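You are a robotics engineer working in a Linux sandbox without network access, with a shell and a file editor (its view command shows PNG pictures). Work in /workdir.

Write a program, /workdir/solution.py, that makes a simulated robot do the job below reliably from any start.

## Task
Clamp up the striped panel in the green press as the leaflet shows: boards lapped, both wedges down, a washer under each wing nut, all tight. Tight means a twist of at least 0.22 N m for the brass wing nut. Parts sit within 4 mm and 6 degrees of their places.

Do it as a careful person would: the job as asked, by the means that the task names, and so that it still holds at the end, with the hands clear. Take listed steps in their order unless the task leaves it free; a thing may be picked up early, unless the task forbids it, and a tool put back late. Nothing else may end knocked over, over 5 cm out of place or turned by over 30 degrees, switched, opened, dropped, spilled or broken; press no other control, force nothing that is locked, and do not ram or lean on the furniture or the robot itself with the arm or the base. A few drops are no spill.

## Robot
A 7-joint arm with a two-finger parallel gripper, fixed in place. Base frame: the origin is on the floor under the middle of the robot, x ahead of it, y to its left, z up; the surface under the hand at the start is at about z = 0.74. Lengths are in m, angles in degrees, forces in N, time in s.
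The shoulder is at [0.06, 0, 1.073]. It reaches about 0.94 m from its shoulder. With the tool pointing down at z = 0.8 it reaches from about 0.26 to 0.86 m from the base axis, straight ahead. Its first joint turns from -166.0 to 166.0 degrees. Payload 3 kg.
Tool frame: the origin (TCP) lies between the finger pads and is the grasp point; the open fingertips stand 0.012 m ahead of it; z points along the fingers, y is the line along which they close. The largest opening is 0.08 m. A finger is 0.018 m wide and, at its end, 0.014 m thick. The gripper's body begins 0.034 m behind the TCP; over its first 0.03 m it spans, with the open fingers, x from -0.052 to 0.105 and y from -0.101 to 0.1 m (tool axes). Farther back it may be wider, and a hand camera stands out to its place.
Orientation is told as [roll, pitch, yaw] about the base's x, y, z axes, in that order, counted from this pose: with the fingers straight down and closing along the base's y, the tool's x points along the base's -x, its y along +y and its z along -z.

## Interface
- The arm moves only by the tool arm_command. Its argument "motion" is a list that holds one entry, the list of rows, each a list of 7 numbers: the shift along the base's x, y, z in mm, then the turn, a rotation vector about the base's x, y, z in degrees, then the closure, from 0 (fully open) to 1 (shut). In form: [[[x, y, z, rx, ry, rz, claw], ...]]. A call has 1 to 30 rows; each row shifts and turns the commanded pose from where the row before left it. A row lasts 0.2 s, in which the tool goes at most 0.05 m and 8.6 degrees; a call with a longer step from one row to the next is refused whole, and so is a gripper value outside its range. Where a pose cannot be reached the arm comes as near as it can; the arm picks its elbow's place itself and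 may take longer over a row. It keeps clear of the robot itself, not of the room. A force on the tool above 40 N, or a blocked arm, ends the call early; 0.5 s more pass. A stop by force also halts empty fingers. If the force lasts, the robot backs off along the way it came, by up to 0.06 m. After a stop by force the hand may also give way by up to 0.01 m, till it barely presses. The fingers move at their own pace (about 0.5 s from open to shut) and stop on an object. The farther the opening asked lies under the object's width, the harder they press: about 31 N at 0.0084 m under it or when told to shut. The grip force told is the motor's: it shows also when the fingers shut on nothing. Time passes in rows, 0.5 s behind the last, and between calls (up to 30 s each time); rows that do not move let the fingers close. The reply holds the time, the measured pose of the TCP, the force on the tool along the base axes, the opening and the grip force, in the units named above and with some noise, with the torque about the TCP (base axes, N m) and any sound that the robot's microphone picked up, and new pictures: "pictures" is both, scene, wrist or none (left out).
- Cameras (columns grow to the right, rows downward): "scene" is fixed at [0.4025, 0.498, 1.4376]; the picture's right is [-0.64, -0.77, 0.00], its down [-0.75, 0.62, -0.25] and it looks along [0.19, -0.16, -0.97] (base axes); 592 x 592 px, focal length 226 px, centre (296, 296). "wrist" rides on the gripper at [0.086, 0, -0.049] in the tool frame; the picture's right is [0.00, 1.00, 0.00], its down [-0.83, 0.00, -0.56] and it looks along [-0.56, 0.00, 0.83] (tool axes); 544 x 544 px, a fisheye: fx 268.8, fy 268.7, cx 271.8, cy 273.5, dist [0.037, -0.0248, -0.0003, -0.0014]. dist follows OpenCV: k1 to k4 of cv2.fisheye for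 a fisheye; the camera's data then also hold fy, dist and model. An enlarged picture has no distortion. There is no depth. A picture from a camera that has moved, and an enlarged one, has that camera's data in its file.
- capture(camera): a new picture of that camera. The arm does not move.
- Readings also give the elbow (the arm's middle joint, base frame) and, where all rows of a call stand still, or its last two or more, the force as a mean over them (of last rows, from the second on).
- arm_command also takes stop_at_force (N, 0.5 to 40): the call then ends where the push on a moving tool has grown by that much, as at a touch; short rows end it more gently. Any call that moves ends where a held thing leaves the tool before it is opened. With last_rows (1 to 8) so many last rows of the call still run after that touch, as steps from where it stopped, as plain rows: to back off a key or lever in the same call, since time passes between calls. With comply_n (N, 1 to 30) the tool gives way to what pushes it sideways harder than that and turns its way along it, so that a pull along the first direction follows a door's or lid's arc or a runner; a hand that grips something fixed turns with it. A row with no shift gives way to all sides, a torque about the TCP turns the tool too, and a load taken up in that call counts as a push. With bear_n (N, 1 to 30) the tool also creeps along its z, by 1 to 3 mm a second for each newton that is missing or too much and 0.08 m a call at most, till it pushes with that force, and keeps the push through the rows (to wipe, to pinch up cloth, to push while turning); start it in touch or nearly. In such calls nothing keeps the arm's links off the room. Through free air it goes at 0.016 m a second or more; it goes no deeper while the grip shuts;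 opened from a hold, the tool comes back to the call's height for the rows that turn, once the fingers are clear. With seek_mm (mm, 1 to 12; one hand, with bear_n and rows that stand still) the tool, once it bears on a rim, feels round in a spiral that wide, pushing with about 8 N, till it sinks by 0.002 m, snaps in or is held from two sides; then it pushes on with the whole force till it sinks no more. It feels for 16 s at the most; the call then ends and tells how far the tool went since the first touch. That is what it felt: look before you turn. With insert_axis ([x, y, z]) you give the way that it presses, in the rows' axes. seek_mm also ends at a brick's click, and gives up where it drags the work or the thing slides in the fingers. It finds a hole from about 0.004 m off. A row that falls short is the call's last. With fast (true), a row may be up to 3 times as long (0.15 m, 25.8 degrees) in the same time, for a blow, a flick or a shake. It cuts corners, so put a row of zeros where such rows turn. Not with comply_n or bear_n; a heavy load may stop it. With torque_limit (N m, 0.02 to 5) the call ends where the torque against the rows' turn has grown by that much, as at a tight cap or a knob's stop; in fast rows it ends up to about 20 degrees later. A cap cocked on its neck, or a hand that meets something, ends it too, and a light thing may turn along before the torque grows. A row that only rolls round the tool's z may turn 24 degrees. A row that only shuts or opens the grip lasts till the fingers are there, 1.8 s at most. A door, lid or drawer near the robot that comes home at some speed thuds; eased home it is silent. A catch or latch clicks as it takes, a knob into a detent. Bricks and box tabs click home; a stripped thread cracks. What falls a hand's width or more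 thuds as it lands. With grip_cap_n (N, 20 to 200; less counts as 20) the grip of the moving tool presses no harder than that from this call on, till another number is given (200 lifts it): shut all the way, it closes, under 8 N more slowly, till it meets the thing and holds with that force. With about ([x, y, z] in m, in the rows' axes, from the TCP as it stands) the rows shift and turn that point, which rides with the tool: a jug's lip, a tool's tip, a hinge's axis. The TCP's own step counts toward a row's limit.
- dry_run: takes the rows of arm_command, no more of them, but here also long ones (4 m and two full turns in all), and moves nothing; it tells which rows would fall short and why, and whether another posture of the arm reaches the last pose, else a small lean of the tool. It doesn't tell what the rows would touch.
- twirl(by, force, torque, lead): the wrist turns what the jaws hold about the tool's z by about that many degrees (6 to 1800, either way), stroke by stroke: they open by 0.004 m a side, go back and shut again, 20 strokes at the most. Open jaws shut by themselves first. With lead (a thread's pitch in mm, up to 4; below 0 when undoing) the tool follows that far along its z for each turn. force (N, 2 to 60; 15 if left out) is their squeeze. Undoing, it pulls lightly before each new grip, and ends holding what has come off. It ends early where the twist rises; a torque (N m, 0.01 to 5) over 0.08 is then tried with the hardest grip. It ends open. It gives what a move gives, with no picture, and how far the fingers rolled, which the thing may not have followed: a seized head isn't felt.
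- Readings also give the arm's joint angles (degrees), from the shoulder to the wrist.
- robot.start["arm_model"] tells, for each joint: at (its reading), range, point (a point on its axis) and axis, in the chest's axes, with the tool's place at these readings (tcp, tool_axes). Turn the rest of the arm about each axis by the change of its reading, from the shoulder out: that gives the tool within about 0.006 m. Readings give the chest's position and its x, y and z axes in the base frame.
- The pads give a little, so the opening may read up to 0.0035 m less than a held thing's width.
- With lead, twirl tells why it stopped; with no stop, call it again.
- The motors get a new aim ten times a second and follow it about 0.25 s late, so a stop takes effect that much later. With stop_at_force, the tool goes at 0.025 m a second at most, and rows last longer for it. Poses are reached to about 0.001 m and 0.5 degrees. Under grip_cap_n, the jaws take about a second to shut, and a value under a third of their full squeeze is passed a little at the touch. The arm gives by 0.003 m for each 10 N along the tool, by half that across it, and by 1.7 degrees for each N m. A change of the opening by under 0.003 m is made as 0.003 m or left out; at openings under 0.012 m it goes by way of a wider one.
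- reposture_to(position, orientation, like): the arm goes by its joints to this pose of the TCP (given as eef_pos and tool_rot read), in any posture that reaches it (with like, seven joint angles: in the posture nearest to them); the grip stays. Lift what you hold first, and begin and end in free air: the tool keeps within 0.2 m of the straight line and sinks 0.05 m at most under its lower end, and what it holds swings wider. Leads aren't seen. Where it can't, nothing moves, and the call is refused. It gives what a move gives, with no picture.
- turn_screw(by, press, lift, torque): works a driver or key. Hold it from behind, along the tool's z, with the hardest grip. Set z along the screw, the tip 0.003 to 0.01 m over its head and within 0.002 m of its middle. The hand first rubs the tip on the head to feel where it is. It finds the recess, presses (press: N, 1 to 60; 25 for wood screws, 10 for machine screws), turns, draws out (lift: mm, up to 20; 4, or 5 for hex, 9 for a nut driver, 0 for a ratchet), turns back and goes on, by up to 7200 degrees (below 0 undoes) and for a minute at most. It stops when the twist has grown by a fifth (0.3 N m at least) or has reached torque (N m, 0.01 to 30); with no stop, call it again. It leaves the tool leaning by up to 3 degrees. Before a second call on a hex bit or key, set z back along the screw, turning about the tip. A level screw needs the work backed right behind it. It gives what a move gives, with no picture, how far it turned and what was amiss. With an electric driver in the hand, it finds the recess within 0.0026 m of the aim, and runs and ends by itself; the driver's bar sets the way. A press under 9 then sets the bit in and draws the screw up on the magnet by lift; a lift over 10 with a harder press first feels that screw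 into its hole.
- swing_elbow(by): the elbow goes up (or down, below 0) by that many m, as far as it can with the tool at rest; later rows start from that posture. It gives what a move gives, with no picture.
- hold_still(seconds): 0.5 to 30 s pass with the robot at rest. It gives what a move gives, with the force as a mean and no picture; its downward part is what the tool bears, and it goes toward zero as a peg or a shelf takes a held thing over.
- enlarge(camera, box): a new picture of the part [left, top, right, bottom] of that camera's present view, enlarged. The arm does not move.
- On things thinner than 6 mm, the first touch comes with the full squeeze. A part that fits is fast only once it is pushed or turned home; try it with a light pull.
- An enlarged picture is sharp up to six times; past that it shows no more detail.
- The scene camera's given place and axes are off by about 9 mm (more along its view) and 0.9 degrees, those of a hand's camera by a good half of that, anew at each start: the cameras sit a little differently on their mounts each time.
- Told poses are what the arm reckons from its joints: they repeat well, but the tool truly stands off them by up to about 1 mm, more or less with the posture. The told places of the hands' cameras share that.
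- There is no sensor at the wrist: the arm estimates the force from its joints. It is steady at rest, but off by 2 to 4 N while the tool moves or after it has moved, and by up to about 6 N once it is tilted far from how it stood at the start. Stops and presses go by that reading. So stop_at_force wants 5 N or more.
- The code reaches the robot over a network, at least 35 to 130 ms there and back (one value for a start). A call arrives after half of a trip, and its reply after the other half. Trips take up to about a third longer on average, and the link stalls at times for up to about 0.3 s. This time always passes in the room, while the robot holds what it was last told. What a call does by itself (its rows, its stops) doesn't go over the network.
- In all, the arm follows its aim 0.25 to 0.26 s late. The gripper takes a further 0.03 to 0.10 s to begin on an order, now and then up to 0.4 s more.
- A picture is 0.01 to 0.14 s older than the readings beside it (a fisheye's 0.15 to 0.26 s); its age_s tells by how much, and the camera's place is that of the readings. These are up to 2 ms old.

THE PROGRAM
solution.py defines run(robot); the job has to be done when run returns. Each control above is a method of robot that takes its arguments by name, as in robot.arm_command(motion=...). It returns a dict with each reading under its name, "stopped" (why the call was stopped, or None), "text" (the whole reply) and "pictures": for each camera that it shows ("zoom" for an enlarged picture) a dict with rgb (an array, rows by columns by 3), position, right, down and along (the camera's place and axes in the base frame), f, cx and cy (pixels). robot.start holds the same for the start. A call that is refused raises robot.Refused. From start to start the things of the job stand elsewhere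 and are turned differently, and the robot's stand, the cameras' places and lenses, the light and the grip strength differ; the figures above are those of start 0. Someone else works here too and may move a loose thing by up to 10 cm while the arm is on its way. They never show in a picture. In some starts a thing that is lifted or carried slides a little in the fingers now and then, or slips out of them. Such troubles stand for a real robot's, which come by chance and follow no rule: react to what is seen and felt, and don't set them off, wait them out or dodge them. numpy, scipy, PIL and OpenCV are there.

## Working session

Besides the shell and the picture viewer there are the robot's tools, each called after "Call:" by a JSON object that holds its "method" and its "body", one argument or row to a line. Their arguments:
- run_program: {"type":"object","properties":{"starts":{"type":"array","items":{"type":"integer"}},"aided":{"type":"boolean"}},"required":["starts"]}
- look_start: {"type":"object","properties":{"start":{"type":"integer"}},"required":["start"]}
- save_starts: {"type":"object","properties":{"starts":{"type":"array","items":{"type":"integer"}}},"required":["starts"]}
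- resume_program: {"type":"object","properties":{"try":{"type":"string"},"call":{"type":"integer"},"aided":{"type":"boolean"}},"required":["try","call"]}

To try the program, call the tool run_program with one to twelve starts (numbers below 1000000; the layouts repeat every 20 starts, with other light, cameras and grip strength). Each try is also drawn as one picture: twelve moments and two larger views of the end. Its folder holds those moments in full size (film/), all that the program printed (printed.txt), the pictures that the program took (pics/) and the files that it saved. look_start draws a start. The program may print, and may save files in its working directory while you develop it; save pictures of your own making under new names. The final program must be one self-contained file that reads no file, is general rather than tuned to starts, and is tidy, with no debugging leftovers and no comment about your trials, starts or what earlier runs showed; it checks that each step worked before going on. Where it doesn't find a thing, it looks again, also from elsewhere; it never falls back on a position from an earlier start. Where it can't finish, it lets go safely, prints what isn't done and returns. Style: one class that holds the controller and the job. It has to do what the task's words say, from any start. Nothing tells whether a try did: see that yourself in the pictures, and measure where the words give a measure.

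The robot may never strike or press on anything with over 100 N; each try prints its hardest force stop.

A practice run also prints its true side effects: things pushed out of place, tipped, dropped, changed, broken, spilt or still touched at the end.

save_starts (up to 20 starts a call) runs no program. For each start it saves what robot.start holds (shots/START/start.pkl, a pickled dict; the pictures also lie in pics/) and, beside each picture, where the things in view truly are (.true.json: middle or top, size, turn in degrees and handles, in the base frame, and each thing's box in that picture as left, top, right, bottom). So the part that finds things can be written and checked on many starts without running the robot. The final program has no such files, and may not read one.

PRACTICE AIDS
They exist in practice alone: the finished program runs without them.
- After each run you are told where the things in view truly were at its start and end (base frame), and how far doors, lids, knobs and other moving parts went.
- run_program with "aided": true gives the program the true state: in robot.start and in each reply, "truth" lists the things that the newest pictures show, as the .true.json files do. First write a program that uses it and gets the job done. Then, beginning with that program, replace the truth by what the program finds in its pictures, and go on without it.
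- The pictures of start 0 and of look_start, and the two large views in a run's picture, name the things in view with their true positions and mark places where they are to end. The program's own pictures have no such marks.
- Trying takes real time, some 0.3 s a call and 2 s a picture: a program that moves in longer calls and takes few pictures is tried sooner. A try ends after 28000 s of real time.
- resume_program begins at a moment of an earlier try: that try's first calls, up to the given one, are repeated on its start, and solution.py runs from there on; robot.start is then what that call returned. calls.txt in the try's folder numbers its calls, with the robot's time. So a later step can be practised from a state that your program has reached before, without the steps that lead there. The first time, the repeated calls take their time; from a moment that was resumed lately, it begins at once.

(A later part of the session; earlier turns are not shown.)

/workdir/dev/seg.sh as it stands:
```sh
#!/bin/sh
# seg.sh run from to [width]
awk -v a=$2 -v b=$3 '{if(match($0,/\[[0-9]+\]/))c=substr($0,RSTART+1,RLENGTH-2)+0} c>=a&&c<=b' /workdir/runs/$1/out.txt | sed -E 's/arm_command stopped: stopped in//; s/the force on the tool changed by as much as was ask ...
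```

View /tmp/a.png

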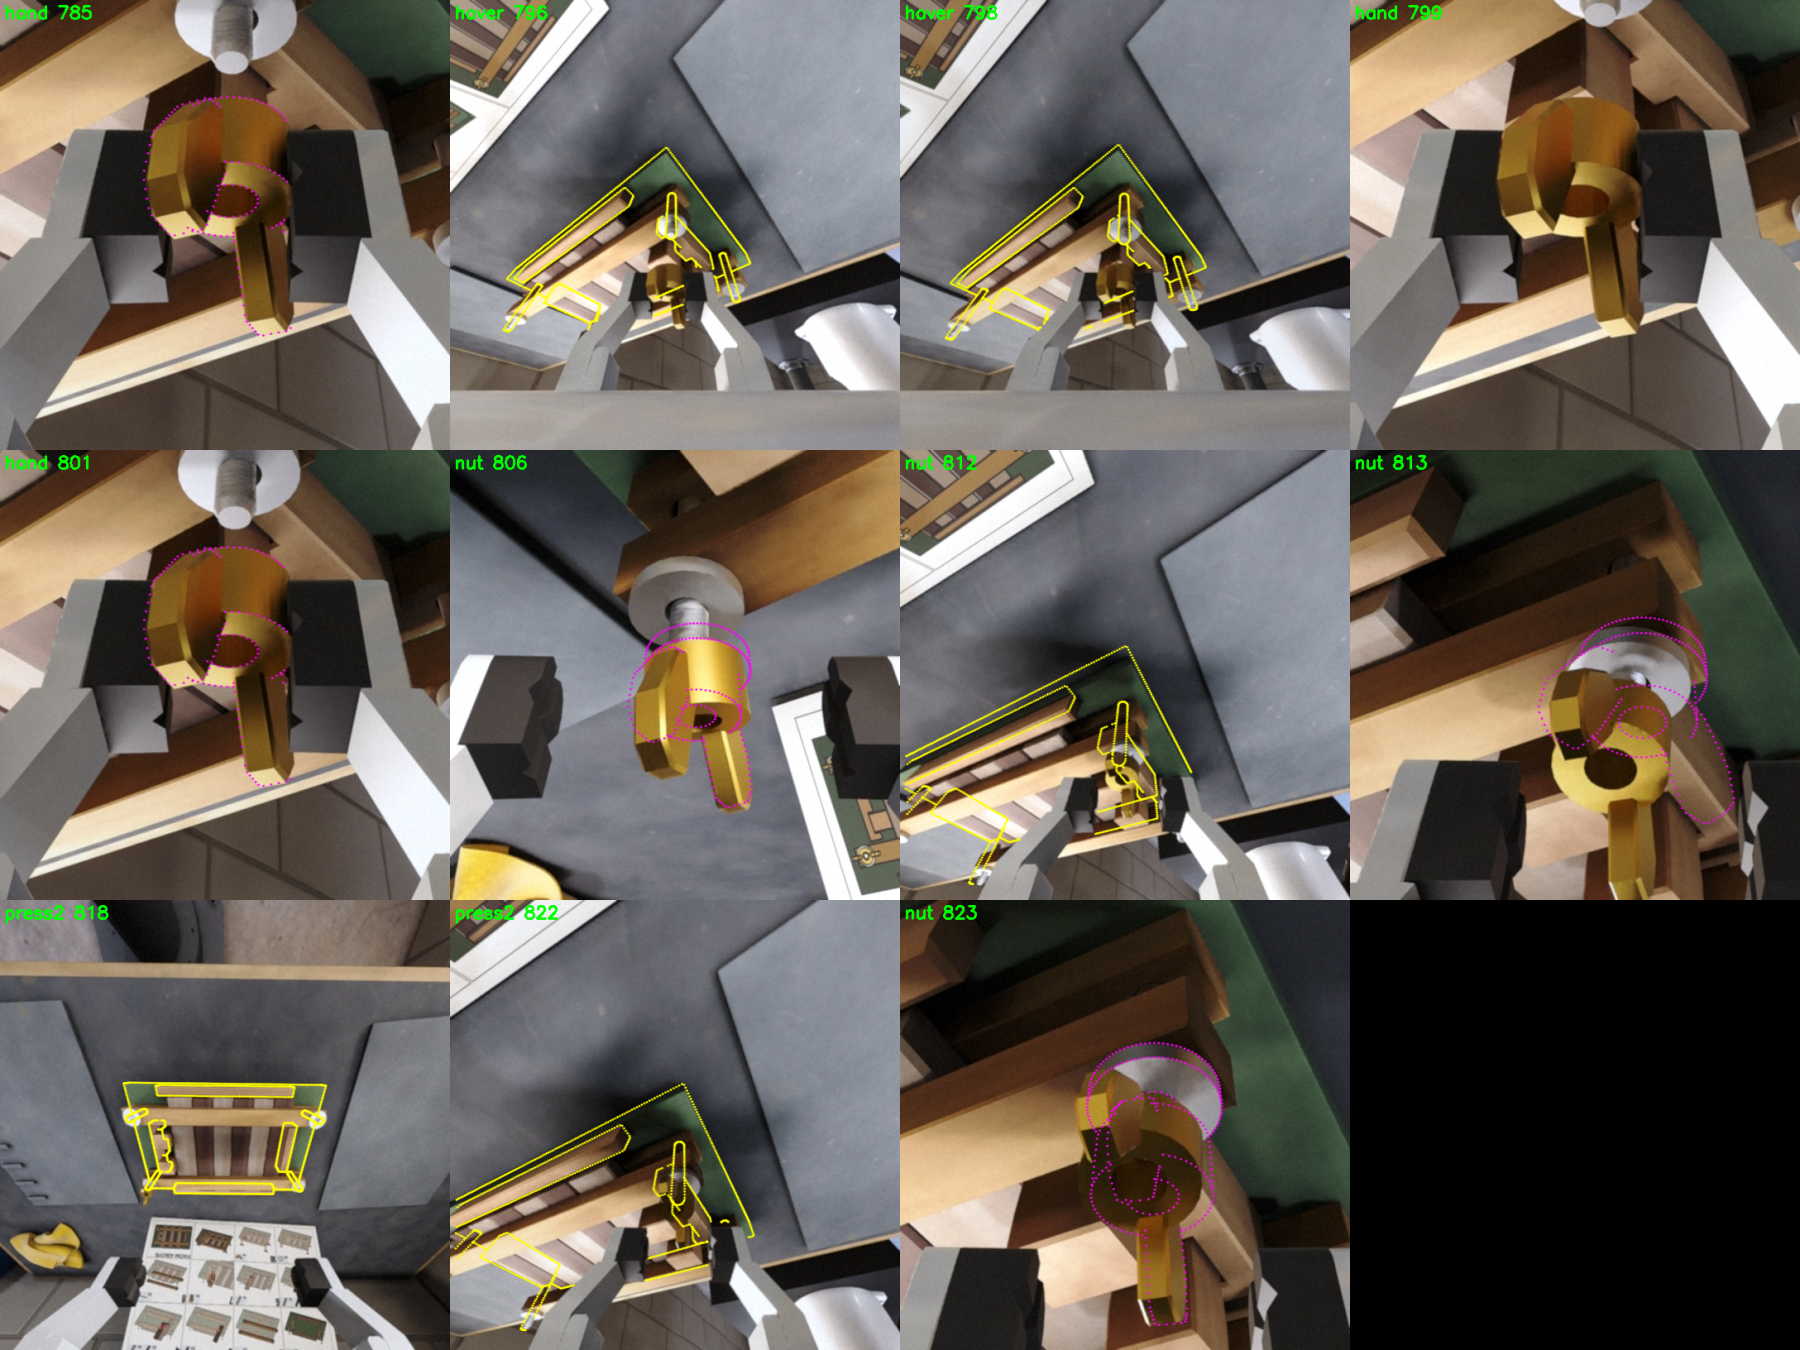

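```bash
cd /workdir; cat src/d_find.py
```

```text
# ---------------------------------------------------------------- finding things

def ground_grid(centre, half, step, height):
    ticks = np.arange(-half, half, step)
    xs, ys = np.meshgrid(ticks + centre[0], ticks + centre[1])
    return np.dstack([xs, ys, np.full_like(xs, height)])


def log_colours(rgb):
    return np.log(cv2.GaussianBlur(rgb.astype(np.float32), (0, 0), 1) + 6)


def is_green(colours):
    red, green, blue = np.moveaxis(colours, -1, 0)
    return (green - 0.7 * red - 0.3 * blue > 0.075) & (green > blue + 0.1) & (green > red - 0.05)


def green_base(pictures, centre, half):
    """The rough pose of the press's green base, its y pointing away from the robot, or None."""
    step, best, least = 4 * MM, None, 0.08
    grid = ground_grid(centre, half, step, BENCH_Z + 20 * MM)
    for picture in pictures:
        where = picture_pixels(picture, apply(inverse(camera_pose(picture)), grid))
        mask = is_green(log_colours(sample(picture["rgb"], where, 0))).astype(np.uint8)
        mask = cv2.morphologyEx(mask, cv2.MORPH_CLOSE, np.ones((7, 7), np.uint8))
        for outline in cv2.findContours(mask, cv2.RETR_EXTERNAL, cv2.CHAIN_APPROX_NONE)[0]:
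            middle, sides, angle = cv2.minAreaRect(outline)
            misfit = np.abs(np.sort(sides) * step - (0.19, 0.31)).sum()
            if misfit < least:
                place = grid[0, 0] + np.r_[middle, 0] * step
                across = heading(place) + wrapped(angle + 90 * (sides[0] > sides[1]) - heading(place), 180)
                best, least = pose(place, turn(UP, across - 90)), misfit
    return best


def press_in(view, rough):
    guesses = [thing("press", rough @ pose(rotation=turn(UP, angle))) for angle in (-2, 0, 2)]
    press = search(guesses, [view], lattice((27, 27, 24), 3), 3, others=())[0]
    fit(press, [view], reach=6, doubt=spread(8, (1, 1, 2)))
    return press


def best_supported(parts):
    return max(parts, key=lambda part: part.support)


def calibrate(rough, views, mount):
    """The press and the camera's mount that fit views of the press and the fingers.

    The press is taken to stand on the bench till the fingers tell its height more finely.
    """
    press = best_supported(press_in(view, rough @ pose(rotation=spin))
                           for view, spin in product(views[:2], spins(UP, (0, 180))))
    seen = [press_in(view, press.pose) for view in views]
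    pairs = [(view.tool, inverse(view.camera) @ one.pose) for view, one in zip(views, seen)
             if one.support > 0.8 * press.support]

    def misfit(steps):
        corners = press.shape.corners[0]
        target = apply(nudged(press.pose, steps[:6]), corners)
        gaps = [apply(tool @ nudged(mount, steps[6:]) @ relative, corners) - target
                for tool, relative in pairs]
        return np.r_[np.ravel(gaps), 0.2 * steps[6:9], 20 * (target[corners[:, 2] < 0, 2].mean() - BENCH_Z)] / MM

    steps = least_squares(misfit, np.zeros(12), x_scale=MM, loss="soft_l1").x
    press.pose, mount = nudged(press.pose, steps[:6]), nudged(mount, steps[6:])
    for reach, rise, with_fingers in ((3, 0.1, False), (3.5, 5, True)):
        for view in views:
            view.camera = view.tool @ mount
        mount = nudged(mount, fit(press, views, reach=reach, doubt=spread((5, 5, rise), 1),
                                  mount_doubt=spread(5, 0.7), with_fingers=with_fingers))
    return press, mount


def mark_foreground(view, material, centre, known):
    """Marks what stands out from the grey bench as this material, save the hand and known parts."""
    colours = log_colours(view.rgb)
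    covered = silhouette(view, hand_parts(view.tool, view.opening) + known)
    view.clear = 1 - cv2.dilate(covered, np.ones((5, 5), np.uint8)).astype(np.float32)
    span = min(0.17, np.linalg.norm(view.camera[:3, 3] - centre) * len(covered) / view.f / 2)
    where = project(view, ground_grid(centre, span, span / 40, BENCH_Z))
    bench = np.exp(sample(colours, where)[sample(view.clear * ~is_green(colours), where, 0) > 0.99])
    if len(bench) < 100:
        bench = np.full((1, 3), 130.0)
    tint = bench[:, 0] - bench[:, 2]
    bench = bench[tint <= np.percentile(tint, 45)]
    view.light = colours.mean(2)
    view.tint = colours - np.median(np.log(bench), axis=0).astype(np.float32)
    red, green, blue = np.moveaxis(view.tint, -1, 0)
    bright = np.clip((np.exp(view.light) - np.percentile(bench.mean(1), 85) - 15) / 35, 0, 1)
    warm = np.clip((red - blue - 0.1) / 0.2, 0, 1)
    yellow = np.clip((green - blue - 1.2 * np.abs(red - green) - 0.04) / 0.2, 0, 1)
    strength = {"wood": warm + bright, "steel": bright - warm - yellow, "brass": yellow + 0.7 * (warm + bright)}
    view.foreground = (np.clip(strength[material], 0, 1) * view.clear).astype(np.float32)
    view.foreground[is_green(colours) & (red < green - 0.08)] = 0


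def foreground_map(views, grid):
    """The foreground that the views agree on, at the height of a grid."""
    layers = []
    for view in views:
        where = project(view, grid)
        filled = cv2.morphologyEx(sample(view.foreground, where), cv2.MORPH_CLOSE,
                                  cv2.getStructuringElement(cv2.MORPH_ELLIPSE, (5, 5)))
        layers.append(np.where(sample(view.clear, where, 0) > 0.99, filled, 2))
    least = np.min(layers, axis=0)
    return np.where(least < 2, least, 0).astype(np.float32)


def patches(views, centre, half, height, sizes):
    """Places and headings of foreground patches of about these sizes (mm), the clearest first."""
    step = 2.0
    grid = ground_grid(centre, half, step * MM, height)
    image = foreground_map(views, grid)
    pivot = ((len(image) - 1) / 2,) * 2
    best, headings = np.zeros_like(image), np.zeros_like(image)
    for length, width in sizes:
        cells = int(length / step), int(width / step)
        for angle in np.arange(0, 180, min(30, 450 / length)):
            matrix = cv2.getRotationMatrix2D(pivot, angle, 1)
            level = cv2.warpAffine(image, matrix, image.shape)
            inside = cv2.blur(level, (cells[0] - 1 | 1, cells[1] - 1 | 1))
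            strips = cv2.blur(level, (3, cells[1] | 1)), cv2.blur(level, (cells[0] | 1, 3))
            round_about = [np.roll(strip, side * (count // 2 + 3), axis)
                           for strip, count, axis in zip(strips, cells, (1, 0)) for side in (1, -1)]
            contrast = inside - 0.5 * np.mean(round_about, axis=0) - 0.3 * np.max(round_about, axis=0)
            contrast = cv2.warpAffine(contrast, matrix, image.shape, flags=cv2.WARP_INVERSE_MAP | 1)
            headings[contrast > best] = angle
            best = np.maximum(best, contrast)
    found = []
    while best.max() > 0.25 and len(found) < 12:
        row, column = np.unravel_index(best.argmax(), best.shape)
        frame = pose(grid[row, column], turn(UP, headings[row, column]))
        found.append(SimpleNamespace(pose=frame, score=best[row, column]))
        local = np.abs(apply(inverse(frame), grid)) / MM
        best[(local[..., 0] < 0.6 * length + 8) & (local[..., 1] < 0.6 * width + 8)] = 0
    return found


def find_mat(views, near):
    """The mat near a pose: it is a little lighter than the bench. Wood must be marked in the views."""
    step, best, mat = 2 * MM, 0.0, None
    flat = ground_grid((0, 0), 0.26, step, 0)
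    size = np.ptp(SHAPES["mat"].points, axis=0)
    bare = [np.where(cv2.erode(view.clear * (view.foreground < 0.2), np.ones((5, 5))), view.light, np.nan)
            for view in views]
    for angle in np.arange(-30, 30.1, 0.75):
        frame = near @ pose(rotation=turn(UP, angle))
        lights = np.array([sample(light, project(view, apply(frame, flat)), np.nan)
                           for view, light in zip(views, bare)])
        score, shift = 0.0, np.zeros(3)
        for axis, rows in enumerate((lights, lights.transpose(0, 2, 1))):
            slopes = np.ma.masked_invalid(rows[:, 70:-70:2, 2:] - rows[:, 70:-70:2, :-2])
            rises = np.ma.median(slopes, axis=(0, 1)).filled(0) * np.minimum(slopes.count((0, 1)) / 40, 1)
            rises += 5 * np.clip(slopes.filled(0), -0.15, 0.15).mean((0, 1))
            span = round(size[axis] / step)
            pairs = rises[:-span] - rises[span:]
            score, shift[axis] = score + pairs.max(), flat[0, pairs.argmax() + 1, 0] + size[axis] / 2
        if score > best:
            best, mat = score, thing("mat", frame @ pose(shift), support=score)
    return mat


def find_leaflet(view, near):
    """The leaflet that stands about at a pose, leaning toward its x, or None."""
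    mark_foreground(view, "wood", near[:3, 3], [])
    guesses = [thing("leaflet", near @ pose(rotation=turn(UP, angle))) for angle in range(-21, 22, 3)]
    leaflet = search(guesses, [view], lattice((150, 150, 0), 7.5), 7.5)[0]
    fit(leaflet, [view], reach=12, doubt=spread((10, 10, 2), (1, 1, 3)))
    return leaflet if leaflet.support > 0.3 else None


def spins(axis, angles):
    return [turn(axis, angle) for angle in angles]


def all_attitudes(step, period):
    """Rotations about step degrees apart, for a shape that repeats after period degrees round its z."""
    attitudes = []
    for tilt in np.arange(0, 181, step):
        count = max(1, round(360 * np.sin(np.radians(tilt)) / step))
        attitudes += [turn(UP, way) @ turn((1, 0, 0), tilt) @ turn(UP, roll)
                      for way in np.arange(count) * 360 / count for roll in np.arange(0, period, step)]
    return attitudes


def bar_attitudes(rolls, pitches, yaws=(0,)):
    """Attitudes of a bar that lies about along x."""
    return list(Rotation.from_euler("xyz", list(product(rolls, pitches, yaws)), degrees=True).as_matrix())


def family(kinds, count, least_support, material, sizes, height, attitudes, look_alikes=(np.eye(3),)):
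    return SimpleNamespace(**locals())


# Sizes are those of a part's patch from above, at its height over the bench (mm). Attitudes are
# tried in sets, the likeliest first. Look-alikes are turns after which a part looks much the same.
FAMILIES = {
    "caul": family(["caul"], 4, 0.42, "wood", [(290, 22)], 18,
                   [bar_attitudes([0], [0], np.arange(-4, 4.1, 0.5)),
                    bar_attitudes(range(-75, 91, 15), range(-4, 5, 2), range(-2, 3))]),
    "board": family(["lapped board", "first board", "last board"], 6, 0.36, "wood", [(160, 34)], 18,
                    [[attitude @ spin for attitude in bar_attitudes(*ranges) for spin in spins(UP, (90, -90))]
                     for ranges in (([0], [0], range(-6, 7)), (range(-40, 41, 10), (-4, 0, 4), (-2, 0, 2)))],
                    spins(UP, (0, 180))),
    "washer": family(["washer"], 4, 0.5, "steel", [(22, 22)], 19,
                     [[np.eye(3)], [attitude for attitude in all_attitudes(15, 1) if attitude[2, 2] > 0.4]]),
    "nut": family(["nut"], 4, 0.42, "brass", [(34, 14), (20, 20)], 15,
                  [spins(UP, range(0, 180, 10))
                   + [spin @ turn((1, 0, 0), 120) for spin in spins(UP, range(0, 360, 10))],
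                   all_attitudes(20, 180)]),
    "wedge": family(["wedge"], 2, 0.62, "wood", [(48, 22), (22, 22)], 23,
                    [spins(UP, range(0, 90, 10))
                     + [spin @ turn((0, 1, 0), 90) for spin in spins(UP, range(0, 180, 10))],
                     [attitude for attitude in all_attitudes(15, 90) if attitude[2, 2] > -0.1]],
                    [spin @ end for spin in spins(UP, (0, 90)) for end in spins((1, 0, 0), (0, 180))]),
}


def resting(kind, position, attitude, level):
    """A part over a position, its lowest point on a level."""
    depth = (SHAPES[kind].points @ attitude[2]).min()
    return thing(kind, pose((*position[:2], level - depth), attitude))


def strays(group, centre, views, supports):
    """Guesses of how a part of a family may lie on the supports near a centre, the likeliest first."""
    half, found = max(length for length, _ in group.sizes) / 2, []
    step, attitudes = 4, group.attitudes[0]
    if half > 50:
        along_x = rotation_between(long_axis(thing(group.kinds[0], pose())), np.eye(3)[0])
        step, attitudes = 7, bar_attitudes([0], np.arange(-2, 3) * 750 / half, np.arange(0, 180, 400 / half)) @ along_x
    shifts = lattice((100, 100, 44), step)
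    heights = (centre + shifts)[:, 2] - height_under(centre + shifts, supports)
    guesses = []
    for strip in np.array_split(shifts[(heights > 0) & (heights < 1.2 * half * MM)], 4):
        guesses += search([thing(group.kinds[0], pose(centre, attitude)) for attitude in attitudes], views, strip, step)
    for guess in sorted(guesses, key=lambda guess: -guess.score):
        if all(distance(guess, other) > 0.02 for other in found):
            found.append(guess)
    return found


def identify(group, rough, levels, views, others):
    """The part of a family that close views show near a rough pose, resting on one of the levels."""
    step, fitted = 3, []
    shifts = np.vstack([lattice((12, 12, 0), step) + UP * (level - levels[0]) for level in levels])
    for attitudes, doubt in zip(group.attitudes, (spread((10, 10, 0.3), (0.1, 0.1, 20)), spread(10, 20))):
        guesses = [resting(kind, rough[:3, 3], rough[:3, :3] @ attitude, levels[0])
                   for kind in group.kinds for attitude in attitudes]
        leaders = []
        for guess in search(guesses, views, shifts, step):
            if len(leaders) < 3 and all(np.trace(guess.pose[:3, :3].T @ other.pose[:3, :3]) < 2.98
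                                        for other in leaders):
                leaders.append(guess)
        for guess in leaders:
            fit(guess, views, others, reach=4, doubt=doubt)
        lead = best_supported(leaders)
        variants = [thing(kind, lead.pose @ pose(rotation=twist))
                    for kind in group.kinds for twist in group.look_alikes]
        for variant in variants:
            fit(variant, views, others, reach=3)
        fitted += variants
        if best_supported(fitted).support > 0.7:
            break
    part = best_supported(fitted)
    if part.kind in ("caul", "washer") and part.pose[2, 2] < 0:
        part.pose = part.pose @ pose(rotation=turn((1, 0, 0), 180))
    return part


def relocate(part, view, others, pivot, twists, reaches, doubts):
    """Finds a part near its known pose in one view. The farther off a pose is, the better it must fit.

    It is sought turned by the twists and shifted within the reaches (mm), in the axes of the pivot.
    The two doubts are those of a part that has stayed and of one that has not. Tells whether it stayed.
    """
    axes, expected = pivot[:3, :3], inverse(pivot) @ part.pose
    guesses = [thing(part.kind, pivot @ pose(rotation=twist) @ expected) for twist in twists]
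    guesses = [thing(part.kind, part.pose), thing(part.kind, part.pose),
               *search(guesses, [view], lattice(reaches, 1.5) @ axes.T, 1.5, others)[:4]]
    for index, guess in enumerate(guesses):
        fit(guess, [view], others, reach=2.5, doubt=doubts[index > 0], play=EXACT, axes=axes)
        change = inverse(pivot) @ guess.pose @ inverse(expected)
        off = np.linalg.norm(change[:3, 3]) / MM + np.degrees(Rotation.from_matrix(change[:3, :3]).magnitude())
        guess.merit = guess.support - (index > 0) * min(0.02 + 0.005 * off, 0.12)
    best = max(guesses, key=lambda guess: guess.merit)
    part.pose, part.support = best.pose, best.support
    return best is guesses[0]


def nut_over_washer(nut, level, view):
    """A nut near its known pose and the washer on a level under it, as one view shows them.

    The nut gives a line of sight; its size and the washer tell where on that line it is.
    """
    def nut_near(position, reaches, doubt):
        guesses = [thing("nut", pose(position, spin)) for spin in spins(UP, range(0, 180, 4))]
        guesses = search(guesses, [view], lattice(reaches, 1), 1, others=())[:3]
        for guess in guesses:
            fit(guess, [view], reach=2, doubt=spread(doubt, (0.1, 0.1, 5)), play=EXACT)
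        return best_supported(guesses)

    rough, pairs = nut_near(nut.pose[:3, 3], (10, 10, 0), 3), []
    sight = rough.pose[:3, 3] - view.camera[:3, 3]
    for height in level + NUT_OVER_WASHER + np.arange(-1, 9, 0.7) * MM:
        above = thing("nut", shifted(rough.pose, sight / sight[2] * (height - rough.pose[2, 3])))
        washer = thing("washer", pose((*above.pose[:2, 3], level)))
        for part, others in ((washer, [above]), (above, [])):
            fit(part, [view], others, reach=1.5, doubt=spread((1, 1, 0.1), 0.1), play=EXACT)
        pairs.append((above, washer))
    _, washer = max(pairs, key=lambda pair: pair[0].support + pair[1].support)
    seen = nut_near(washer.pose[:3, 3] + UP * (NUT_OVER_WASHER + 4 * MM), (0, 0, 5), (0.3, 0.3, 1))
    seen.support = max(seen.support, rough.support)
    return seen, washer


def is_walnut(board, views):
    """Walnut is redder for its brightness than pale wood."""
    face = apply(board.pose, lattice((8, 60, 0), 4) + (-3 * MM, 0, 7 * MM))
    tints = np.vstack([sample(view.tint, project(view, face)[None])[0] for view in views])
    red, green, _ = np.median(tints, axis=0)
    return red - green > 0.06 + 0.2 * max(green, 0)


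def has_plain_top(board, views, others):
    """Whether a board's top runs out to its +x side, where the others have their tongue."""
    rims = [thing(kind, board.pose) for kind in ("last board", "lapped board")]
    for rim in rims:
        rim.shape = copy(rim.shape)
        rim.shape.edges = rim.shape.edges[(rim.shape.edges[:, :3:2] > (10 * MM, 5 * MM)).all(1)]
        fit(rim, views, others, reach=1, doubt=spread(0.3, 0.1))
    return rims[0].support > 4 * rims[1].support + 0.15


def overhang_evidence(board, view, others, side):
    """Above 0 if a view shows a notch under this side of the board's near end, below 0 if solid wood.

    The notch's place is compared with the wood beside and over it; where those two differ, the end is hidden.
    """
    behind = apply(inverse(board.pose), view.camera[:3, 3])[1]
    middles = [(side * x, np.copysign(79.5, behind), z) for x, z in ((14.7, -3.3), (8.5, -3.3), (14, 3))]
    spots = apply(board.pose, np.array(middles)[:, None] * MM + lattice((1.3, 0, 1.3), 0.4))
    notch, beside, over = sample(view.layers[0], project(view, spots), np.nan).mean(1)
    covered = any(hidden(np.vstack(spots), view.camera[:3, 3], other, MM).any()
                  for other in hand_parts(view.tool, view.opening) + others)
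    if abs(behind) < 0.13 or covered or np.isnan([notch, beside, over]).any() or np.linalg.norm(beside - over) > 2:
        return 0.0
    return min(np.linalg.norm(notch - beside) - 1, 1.0)


def family_of(kind):
    return next(name for name, group in FAMILIES.items() if kind in group.kinds)
```

```bash
cd /workdir; cat src/b_vision.py; cat dev/nuts.py; cat dev/lib.py
```

```text
# ---------------------------------------------------------------- pictures

COLOUR_AXES = np.array([[0.233, 1.5, -1.25], [0.233, 0, 2.5], [0.233, -1.5, -1.25]], np.float32)


def camera_pose(picture):
    axes = np.array([picture["right"], picture["down"], picture["along"]]).T
    return pose(picture["position"], Rotation.from_matrix(axes).as_matrix())


def picture_pixels(picture, local):
    """Where points given in a camera's own axes show in its picture, fisheye or not."""
    off_axis = np.maximum(np.linalg.norm(local[..., :2], axis=-1, keepdims=True), 1e-9)
    angle = np.arctan2(off_axis, local[..., 2:])
    if "dist" in picture:
        radius = angle * np.polyval([*picture["dist"][::-1], 1], angle ** 2)
    else:
        radius = np.tan(np.minimum(angle, 1.5))
    return local[..., :2] / off_axis * radius * picture["f"] + (picture["cx"], picture["cy"])


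def make_view(picture, tool, mount, opening):
    """An enlarged picture of the wrist camera, with the hand's state when it was taken.

    The layers of other pictures may be added to it; then only edges that show in all of them count.
    """
    soft = np.sqrt(cv2.GaussianBlur(picture["rgb"].astype(np.float32), (0, 0), 0.7) + 4)
    return SimpleNamespace(rgb=picture["rgb"], layers=[soft @ COLOUR_AXES], f=picture["f"],
                           centre=np.array([picture["cx"], picture["cy"]]) - 0.5,
                           foreground=np.zeros(soft.shape[:2], np.float32), novel=np.ones(soft.shape[:2], np.uint8),
                           tool=tool, camera=tool @ mount, opening=opening)


def pixels(view, local):
    return local[..., :2] / np.maximum(local[..., 2:], MM) * view.f + view.centre


def project(view, points):
    return pixels(view, apply(inverse(view.camera), points))


def sample(image, where, outside=None):
    where = where.astype(np.float32)
    border = cv2.BORDER_REPLICATE if outside is None else cv2.BORDER_CONSTANT
    return cv2.remap(image, where[..., 0], where[..., 1], cv2.INTER_LINEAR, borderMode=border,
                     borderValue=(outside or 0,) * 4)


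def hand_parts(tool, opening, behind="palm"):
    """The fingers, and behind them the palm as the camera sees it or the hand's whole body."""
    fingers = [thing("finger", tool @ pose((0, side * opening / 2, 0), np.diag([1, side, 1])))
               for side in (1, -1)]
    return fingers + [thing(behind, tool)]


def hidden(points, eye, part, margin):
    """Which points lie behind a part, grown by the margin, as seen from the eye."""
    back = inverse(part.pose)
    points, eye = apply(back, points), apply(back, eye)
    result = np.zeros(len(points), bool)
    for faces in part.shape.planes:
        start = points @ faces[:, :3].T + faces[:, 3] - margin
        end = faces[:, :3] @ eye + faces[:, 3] - margin
        crossing = start / np.where(start == end, 1e-12, start - end)
        enters = np.where(end < start, crossing, 0).max(1)
        leaves = np.where(end >= start, crossing, 1).min(1)
        result |= np.maximum(enters, 0) < np.minimum(leaves, 1)
    return result


def in_picture(part, edges, view):
    where = project(view, apply(part.pose, edges[:, :3]))
    return edges[((where > 6) & (where < len(view.rgb) - 7)).all(1)]


def outline_edges(part, view):
    """The rows of a part's edges that are outlines or creases from where the camera is."""
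    edges = part.shape.edges
    to_eye = apply(inverse(part.pose), view.camera[:3, 3]) - edges[:, :3]
    first, second = ((edges[:, k:k + 3] * to_eye).sum(1) > 0 for k in (6, 9))
    return edges[(first != second) | (first & (edges[:, 12] > 0))]


def visible_edges(part, view, others=()):
    """The outlines and creases that neither the part itself, the hand nor the others hide."""
    edges = in_picture(part, outline_edges(part, view), view)
    for other in [part, *hand_parts(view.tool, view.opening), *others]:
        margin = -0.5 * MM if other is part else 0.3 * MM
        edges = edges[~hidden(apply(part.pose, edges[:, :3]), view.camera[:3, 3], other, margin)]
    return edges


def silhouette(view, parts):
    mask = np.zeros(view.rgb.shape[:2], np.uint8)
    for part in parts:
        for corners in part.shape.corners:
            where = np.clip(project(view, apply(part.pose, corners)), -9000, 9000)
            cv2.fillConvexPoly(mask, cv2.convexHull(where.round().astype(np.int32)), 1)
    return mask


def find_edges(view, where, normals, reach):
    """For each pixel, the offset along its normal to the likeliest edge, and that edge's strength."""
    offsets = np.linspace(-reach - 1, reach + 1, int(4 * min(reach, 8)) + 5)
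    lines = where[:, None] + normals[:, None] * offsets[:, None]
    across = normals[:, None, ::-1] * (1.5, -1.5)
    profiles = np.array([sum(sample(layer, lines + k * across) for k in (-1, 0, 1)) / 3 for layer in view.layers])
    slope = np.linalg.norm(profiles[:, :, 2:] - profiles[:, :, :-2], axis=3).min(0)
    left, middle, right, offsets = slope[:, :-2], slope[:, 1:-1], slope[:, 2:], offsets[2:-2]
    merit = np.where((middle >= left) & (middle >= right), middle, 0)
    merit = np.sqrt(merit) * np.exp(-0.6 * (offsets / reach) ** 2)
    best = np.arange(len(where)), merit.argmax(1)
    bend = np.minimum(left[best] - 2 * middle[best] + right[best], -1e-6)
    fine = np.clip((left[best] - right[best]) / bend / 2, -1, 1) * (offsets[1] - offsets[0])
    return offsets[best[1]] + fine, np.where(merit[best] > 0, middle[best], 0)


def edge_equations(part, view, edges, reach):
    """For a part's edge points: pixel offsets and lengths, how clear they are, and their slopes
    by the part's pose and by the camera's."""
    relative = inverse(view.camera) @ part.pose
    local = apply(relative, edges[:, :3])
    where = pixels(view, local)
    along = pixels(view, apply(relative, edges[:, :3] + edges[:, 3:6] * MM)) - where
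    normals = unit(along)[:, ::-1] * (-1, 1)
    offsets, strength = find_edges(view, where, normals, reach)
    slope = np.c_[normals, -(normals * local[:, :2]).sum(1) / local[:, 2]] * view.f / local[:, 2:]
    own = slope @ relative[:3, :3]
    return (offsets, np.linalg.norm(along, axis=1) * edges[:, 13], np.clip(strength / 0.6 - 0.3, 0, 1),
            np.c_[own, np.cross(edges[:, :3], own)], -np.c_[slope, np.cross(local, slope)])


def spread(millimetres, degrees):
    return np.r_[np.broadcast_to(millimetres, 3) * MM, np.radians(np.broadcast_to(degrees, 3))]


ARM_PLAY = spread(0.35, 0.1)
EXACT = np.full(6, 1e-7)


def fit(part, views, others=(), reach=6, doubt=spread(10, 20), play=ARM_PLAY, mount_doubt=EXACT,
        with_fingers=False, axes=np.eye(3)):
    """Moves a part's pose till its edges lie on those of the views.

    The edges are sought within reach (mm) at first. Doubt is how far the pose may be off in the
    given axes, play how far each view's pose and mount_doubt how far the camera's mount. Sets
    part.support, the share of its edges that were found. Returns the mount's correction.
    """
    limits = np.r_[doubt, mount_doubt, np.tile(play, len(views))]
    state, part.support = np.zeros(len(limits)), 0.0
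    for share in (1, 0.7, 0.45, 0.25, 0.12, 0, 0):
        equations, found = [], []
        to_own = np.kron(np.eye(2), part.pose[:3, :3].T @ axes)
        for index, told in enumerate(views):
            own = slice(12 + 6 * index, 18 + 6 * index)
            for target in [part, *hand_parts(told.tool, told.opening)[:2 * with_fingers]]:
                depth = max(np.linalg.norm(told.camera[:3, 3] - target.pose[:3, 3]), 0.08)
                width = np.clip(share * reach * MM * told.f / depth, 2, 40)
                view = copy(told)
                view.camera = nudged(told.camera, state[6:12] + state[own] * (target is part))
                edges = (visible_edges(part, view, others) if target is part
                         else in_picture(target, target.shape.marks, view))
                if len(edges) == 0:
                    continue
                offsets, lengths, weights, by_part, by_camera = edge_equations(target, view, edges, width)
                rows = np.zeros((len(edges), len(state)))
                rows[:, 6:12] = by_camera
                if target is part:
                    rows[:, :6], rows[:, own] = by_part @ to_own, by_camera
                    near = np.exp(-(offsets / max(1, 0.3 * MM * view.f / depth)) ** 2)
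                    novel = sample(view.novel, project(view, apply(part.pose, edges[:, :3]))[None])[0]
                    found.append((weights * near * novel, lengths * np.maximum(novel, 0.25)))
                equations.append((rows, offsets, weights, np.full(len(edges), max(0.5, width / 4))))
        if not found:
            return np.zeros(6)
        rows, offsets, weights, widths = map(np.concatenate, zip(*equations))
        step = np.zeros(len(state))
        for _ in range(4):
            weighted = rows.T * weights / (widths ** 2 + (offsets - rows @ step) ** 2) / 10
            step = np.linalg.solve(weighted @ rows + np.diag(limits ** -2.0),
                                   weighted @ offsets - state / limits ** 2)
        state += step
        part.pose = nudged(part.pose, to_own @ step[:6])
    hits, lengths = map(np.concatenate, zip(*found))
    part.support = np.average(hits, weights=lengths ** 0.7 + 1e-9)
    return state[6:12]


def edge_field(view, blur):
    """Per pixel, the doubled direction of its edge, and the outward slope of the foreground."""
    slopes = np.array([[cv2.Sobel(layer, -1, *order) / 8 for order in ((1, 0), (0, 1))] for layer in view.layers])
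    (across, down), powers = slopes[0], (slopes ** 2).sum((1, 4)) + 1e-6
    scale = view.novel * powers.min(0) / (powers.min(0) + 0.1) / powers[0] / 3
    channels = [(across ** 2 - down ** 2).sum(2) * scale, 2 * (across * down).sum(2) * scale]
    channels += [-cv2.Sobel(view.foreground, -1, *order) / 8 for order in ((1, 0), (0, 1))]
    return cv2.GaussianBlur(np.dstack(channels), (0, 0), blur)


def ignore_edges(view, known):
    """Leaves the hand, the leaflet's print and the edges of known parts out of the searches in a view."""
    covered = silhouette(view, hand_parts(view.tool, view.opening) + [part for part in known if part.kind == "leaflet"])
    view.novel = 1 - cv2.dilate(covered, np.ones((7, 7), np.uint8))
    for part in known:
        edges = in_picture(part, part.shape.edges, view)
        for other in known:
            edges = edges[~hidden(apply(part.pose, edges[:, :3]), view.camera[:3, 3], other, -1.5 * MM)]
        ends = edges[:, None, :3] + (edges[:, 3:6] * edges[:, 13:] * MM)[:, None] * [[-0.5], [0.5]]
        cv2.polylines(view.novel, project(view, apply(part.pose, ends)).round().astype(np.int32), False, 0, 5)


def search(guesses, views, shifts, step, others=None):
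    """Shifts each guess to where its outline best meets the views' edges; best guesses first.

    The shifts lie about step (mm) apart. What hides the edges is only heeded if others is given.
    """
    scales = [view.f / np.linalg.norm(view.camera[:3, 3] - guesses[0].pose[:3, 3]) for view in views]
    fields = [edge_field(view, max(1.0, 0.6 * step * MM * scale)) for view, scale in zip(views, scales)]
    for guess in guesses:
        scores = np.zeros(len(shifts))
        for view, field in zip(views, fields):
            edges = outline_edges(guess, view) if others is None else visible_edges(guess, view, others)
            thinning = 1 + len(edges) // 120
            edges = edges[::thinning]
            if len(edges) == 0:
                continue
            relative = inverse(view.camera) @ guess.pose
            local = apply(relative, edges[:, :3])
            along, outward = (pixels(view, apply(relative, edges[:, :3] + way * MM)) - pixels(view, local)
                              for way in (edges[:, 3:6], edges[:, 6:9] + edges[:, 9:12]))
            nx, ny = (unit(along)[:, ::-1] * (-1, 1)).T
            side = np.sign(nx * outward[:, 0] + ny * outward[:, 1]) * (edges[:, 12] == 0)
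            wanted = np.c_[nx * nx - ny * ny, 2 * nx * ny, nx * side, ny * side]
            wanted *= np.linalg.norm(along, axis=1, keepdims=True) * thinning
            where = pixels(view, (shifts @ view.camera[:3, :3])[:, None].astype(np.float32)
                           + local.astype(np.float32))
            scores += sample(field, where, 0).reshape(len(shifts), -1) @ wanted.ravel()
        guess.pose, guess.score = shifted(guess.pose, shifts[scores.argmax()]), scores.max()
    return sorted(guesses, key=lambda guess: -guess.score)


def lattice(reaches, step):
    """Shifts on a grid of step mm, out to the reaches (mm) along x, y and z."""
    ticks = [np.arange(-(reach // step), reach // step + 1) * step for reach in reaches]
    return np.stack(np.meshgrid(*ticks), -1).reshape(-1, 3) * MM
import sys; A=sys.argv[1:]; sys.argv=sys.argv[:1]
exec(open('/workdir/dev/why.py').read())
import re
def cases(run,calls=None):
    L={}
    for l in open(f'/workdir/runs/{run}/out.txt'):
        m=re.match(r'\s*\[(\d+)\] nut gap (\S+) yaw off (\S+) sup (\S+) (\S+) off \[\s*(\S+)\s+(\S+)\s*\]',l)
        if m: L[int(m[1])]=list(map(float,m.groups()[1:]))
    for v in loadviews(run,lambda v:v.call in L and (calls is None or v.call in calls) and len(v.parts)>=2):
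        a,w=v.parts[-2:]; d=L[v.call]
        nut=thing('nut',shifted(a.pose,np.r_[-v.tool[:2,:2]@d[4:6]*MM,0])); yield v,nut,w.pose[2,3],d
import sys,glob,pickle,time
sys.path.insert(0,'/workdir/dev')
for f in sorted(glob.glob('/workdir/src/[a-d]_*.py')): exec(compile(open(f).read(),f,'exec'))
from data import *
np.set_printoptions(precision=2,suppress=True,linewidth=160)
def views_of(L,mount,names,err=np.zeros(6)):
    return [make_view(L[n],camera_pose(L[n])@inverse(mount),nudged(mount,err),L[n]['opening']) for n in names]
def overlay(view,parts,others=(),col=(255,0,255),im=None):
    im=view.rgb[...,::-1].copy() if im is None else im
    for p in parts:
        e=visible_edges(p,view,[o for o in others if o is not p])
        for q in project(view,apply(p.pose,e[:,:3])): cv2.circle(im,tuple((q*16).round().astype(int).tolist()),12,col,-1,cv2.LINE_AA,4)
    return im
def sheet(ims,cols,name='/tmp/a.png',sz=None):
    ims=[cv2.resize(i,(sz,sz),interpolation=cv2.INTER_AREA) if sz else i for i in ims]
    while len(ims)%cols: ims.append(ims[0]*0)
    cv2.imwrite(name,np.vstack([np.hstack(ims[i:i+cols]) for i in range(0,len(ims),cols)]))
def label(im,t): cv2.putText(im,str(t),(5,22),0,.7,(0,255,0),2); return im
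def desc(T): return f"{T[:3,3]*1e3} rpy {Rotation.from_matrix(T[:3,:3]).as_euler('xyz',degrees=True)}"
import json
KIND={'oak caul':'caul','thick washer':'washer','beech wedge':'wedge','walnut edge board':'first board','pale edge board':'last board','pale lapped board':'lapped board','walnut lapped board':'lapped board'}
def truth(k):
    out=[]
    for t in json.load(open(f'/workdir/shots/{k%20}/pics/000_scene.true.json'))['things']:
        if t['name'] in KIND: out.append(thing(KIND[t['name']],pose(t['centre'],turn(UP,t['yaw'])),name=t['name'],tilt=t['tilt']))
    return out
def loadlog(run,want=lambda v:True):
    D=pickle.load(open(f'/workdir/runs/{run}/log.pkl','rb')); V=[]
    for v in filter(want,D['views']):
        w=make_view(dict(rgb=cv2.imdecode(v.jpg,1)[...,::-1].copy() if hasattr(v,'call') else cv2.imdecode(v.jpg,1),f=v.f,cx=v.centre[0]+.5,cy=v.centre[1]+.5),v.tool,inverse(v.tool)@v.camera,v.opening); w.tag=v.tag; w.parts=[thing(*p) for p in getattr(v,'parts',[])]; w.call=getattr(v,'call',0); V.append(w)
    D['views']=V; return D
```

```bash
cd /workdir; sh dev/seg.sh 043_start156 780 1099 200 | grep -v "press moved\|nut gap\|stroke\|torque" | head -60
```

```text
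== call 790 t=1252 cpu=121 real=3448 nut
 plan nut [411.03 -33.54 -6.14] [-0.3 -0.1 177.3] grip [0. 0. 10.5] [180. 0. -22.5] slack 5.0 drop 0.0 risk 0.0 cost 0.0 to [132. -56. 63.1] [0. 0. 75.]
 [795] again [0.53 -0.19 0.1 ] rot 0.1 sup 0.84
 [800] row 30: the held thing left the tool; the commanded pose is [0.3945, 0.0653, 0.8691] [-2.2, -0.2, 0.0] [0.03, -0.24, 0.01] 0.0
 [800] extra: {'heard': 'thud'}
A try with the nut failed: the arm was stopped on its way: stopped in row 30: the held thing left the tool; the commanded pose is now the measured one.
[827] nut33 nut [179.76 -49.35 -10.35] [-12.1 -26.6 29.9] sup 0.73 
 plan nut [408. -110.5 -6.02] [0.3 -0. -2.6] grip [0. 0. 10.5] [180. 0. 157.5] slack 5.0 drop 0.0 risk 0.0 cost 0.0 to [132. -56. 63.1] [0. 0. -105.]
 [832] again [0.46 0.02 -0.06] rot 0.1 sup 0.82
 [844] in hand [-0.79 -0.04 0.4 ] [0.03 0.22 0.06] sup [0.77 0.78 0.78 0.77 0.78 0.77] open 16.8 
 [852] row 5: touch [0.3796, 0.1236, 0.8332] [-0.8, 1.0, -2.0] [-0.1, 0.04, 0.14] 0.0168
 [852] insert [132.47 -55.64 73.65] [179.9 0.2 52.3] [-0.8 1. -2. ] Tz 0.14 open 16.8
== call 855 t=1365 cpu=129 real=3711 nut
== call 911 t=1453 cpu=131 real=4137 nut
 plan nut [457. -166.21 -8.48] [123.8 0.2 86.1] none
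 plan nut [178.98 -49.76 -10.35] [-12.1 -26.6 30. ] none
 plan nut [178.98 -49.76 -10.35] [-12.1 -26.6 30. ] none
 plan nut [457. -166.21 -8.48] [123.8 0.2 86.1] grip [0. 7.55 5.1 ] [-0. -57. 90.] slack 5.0 drop 0.5 risk 0.7 cost 59.0 to [304.42 81.63 -0.58] [123.8 0.2 -2.8]
 [914] again [0.09 -1.39 0.07] rot 0.3 sup 0.80
 [922] in hand [-1.74 0.06 1.72] [0.07 -0.05 -0.08] sup [0.72 0.76 0.75 0.75 0.76 0.75] open 38.8 SLID
[931] nut34 nut [303.93 80.58 -0.99] [123.4 0.4 -2.8] sup 0.68 
 plan nut [178.98 -49.76 -10.35] [-12.1 -26.6 30. ] none
 plan nut [303.93 80.58 -0.99] [123.4 0.4 -2.8] none
 plan nut [303.93 80.58 -0.99] [123.4 0.4 -2.8] grip [0. 8.32 3.09] [-0. -84. 90.] slack 5.0 drop 4.0 risk 3.1 cost 26.5 to [273.72 68.11 -1.22] [40. 0. -92.8]
 [936] again [-0.15 0.2 -0.07] rot 0.4 sup 0.81
 [945] in hand [-0.63 -0.12 0.66] [-0.03 -0.09 0.12] sup [0.85 0.86 0.86 0.86 0.86 0.86] open 38.8 
[954] nut35 nut [283.81 66.33 -6.26] [-0.1 -0.3 -97.2] sup 0.80 
 plan nut [178.98 -49.76 -10.35] [-12.1 -26.6 30. ] none
 plan nut [283.81 66.33 -6.26] [-0.1 -0.3 -97.2] grip [0. 0. 10.5] [180. 0. 157.5] slack 5.0 drop 0.0 risk 0.0 cost 0.0 to [-132. 56. 63.1] [0. 0. -75.]
 [957] again [0.6 -0.83 0.01] rot 0.4 sup 0.85
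 [968] in hand [0.42 -0.06 -0.14] [0.03 0.05 0.12] sup [0.65 0.65 0.65 0.65 0.66 0.48] open 16.8 
 [976] row 5: touch [0.4495, 0.4017, 0.833] [-1.4, 0.6, 0.2] [-0.09, -0.06, 0.1] 0.0168
 [976] insert [-132.09 55.97 73.58] [179.7 0.1 82.6] [-1.4 0.6 0.2] Tz 0.10 open 16.8
== call 979 t=1580 cpu=151 real=4430 nut
== call 1042 t=1681 cpu=154 real=4862 nut
 plan nut [178.78 -49.16 -10.35] [-12.1 -26.6 30.1] none
 plan nut [178.78 -49.16 -10.35] [-12.1 -26.6 30.1] none
 push nut [178.78 -49.16 -10.35] [-12.1 -26.6 30.1] none
A try with the nut failed: there is no way to take the nut.
[1071] nut36 nut [179.23 -48.92 -10.15] [-12.1 -26.5 30.1] sup 0.72 
 plan nut [179.23 -48.92 -10.15] [-12.1 -26.5 30.1] none
 plan nut [179.23 -48.92 -10.15] [-12.1 -26.5 30.1] none
 push nut [179.23 -48.92 -10.15] [-12.1 -26.5 30.1] none
A try with the nut failed: there is no way to take the nut.
[1096] nut37 nut [179.19 -48.73 -10.16] [-12.1 -26.6 30.1] sup 0.73 
 plan nut [179.19 -48.73 -10.16] [-12.1 -26.6 30.1] none
 plan nut [179.19 -48.73 -10.16] [-12.1 -26.6 30.1] none
 push nut [179.19 -48.73 -10.16] [-12.1 -26.6 30.1] none
A try with the nut failed: there is no way to take the nut.
Stopped because every try with the nut failed. Not done: the wing nuts.
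== call 1099 t=1790 cpu=180 real=5010 end
```

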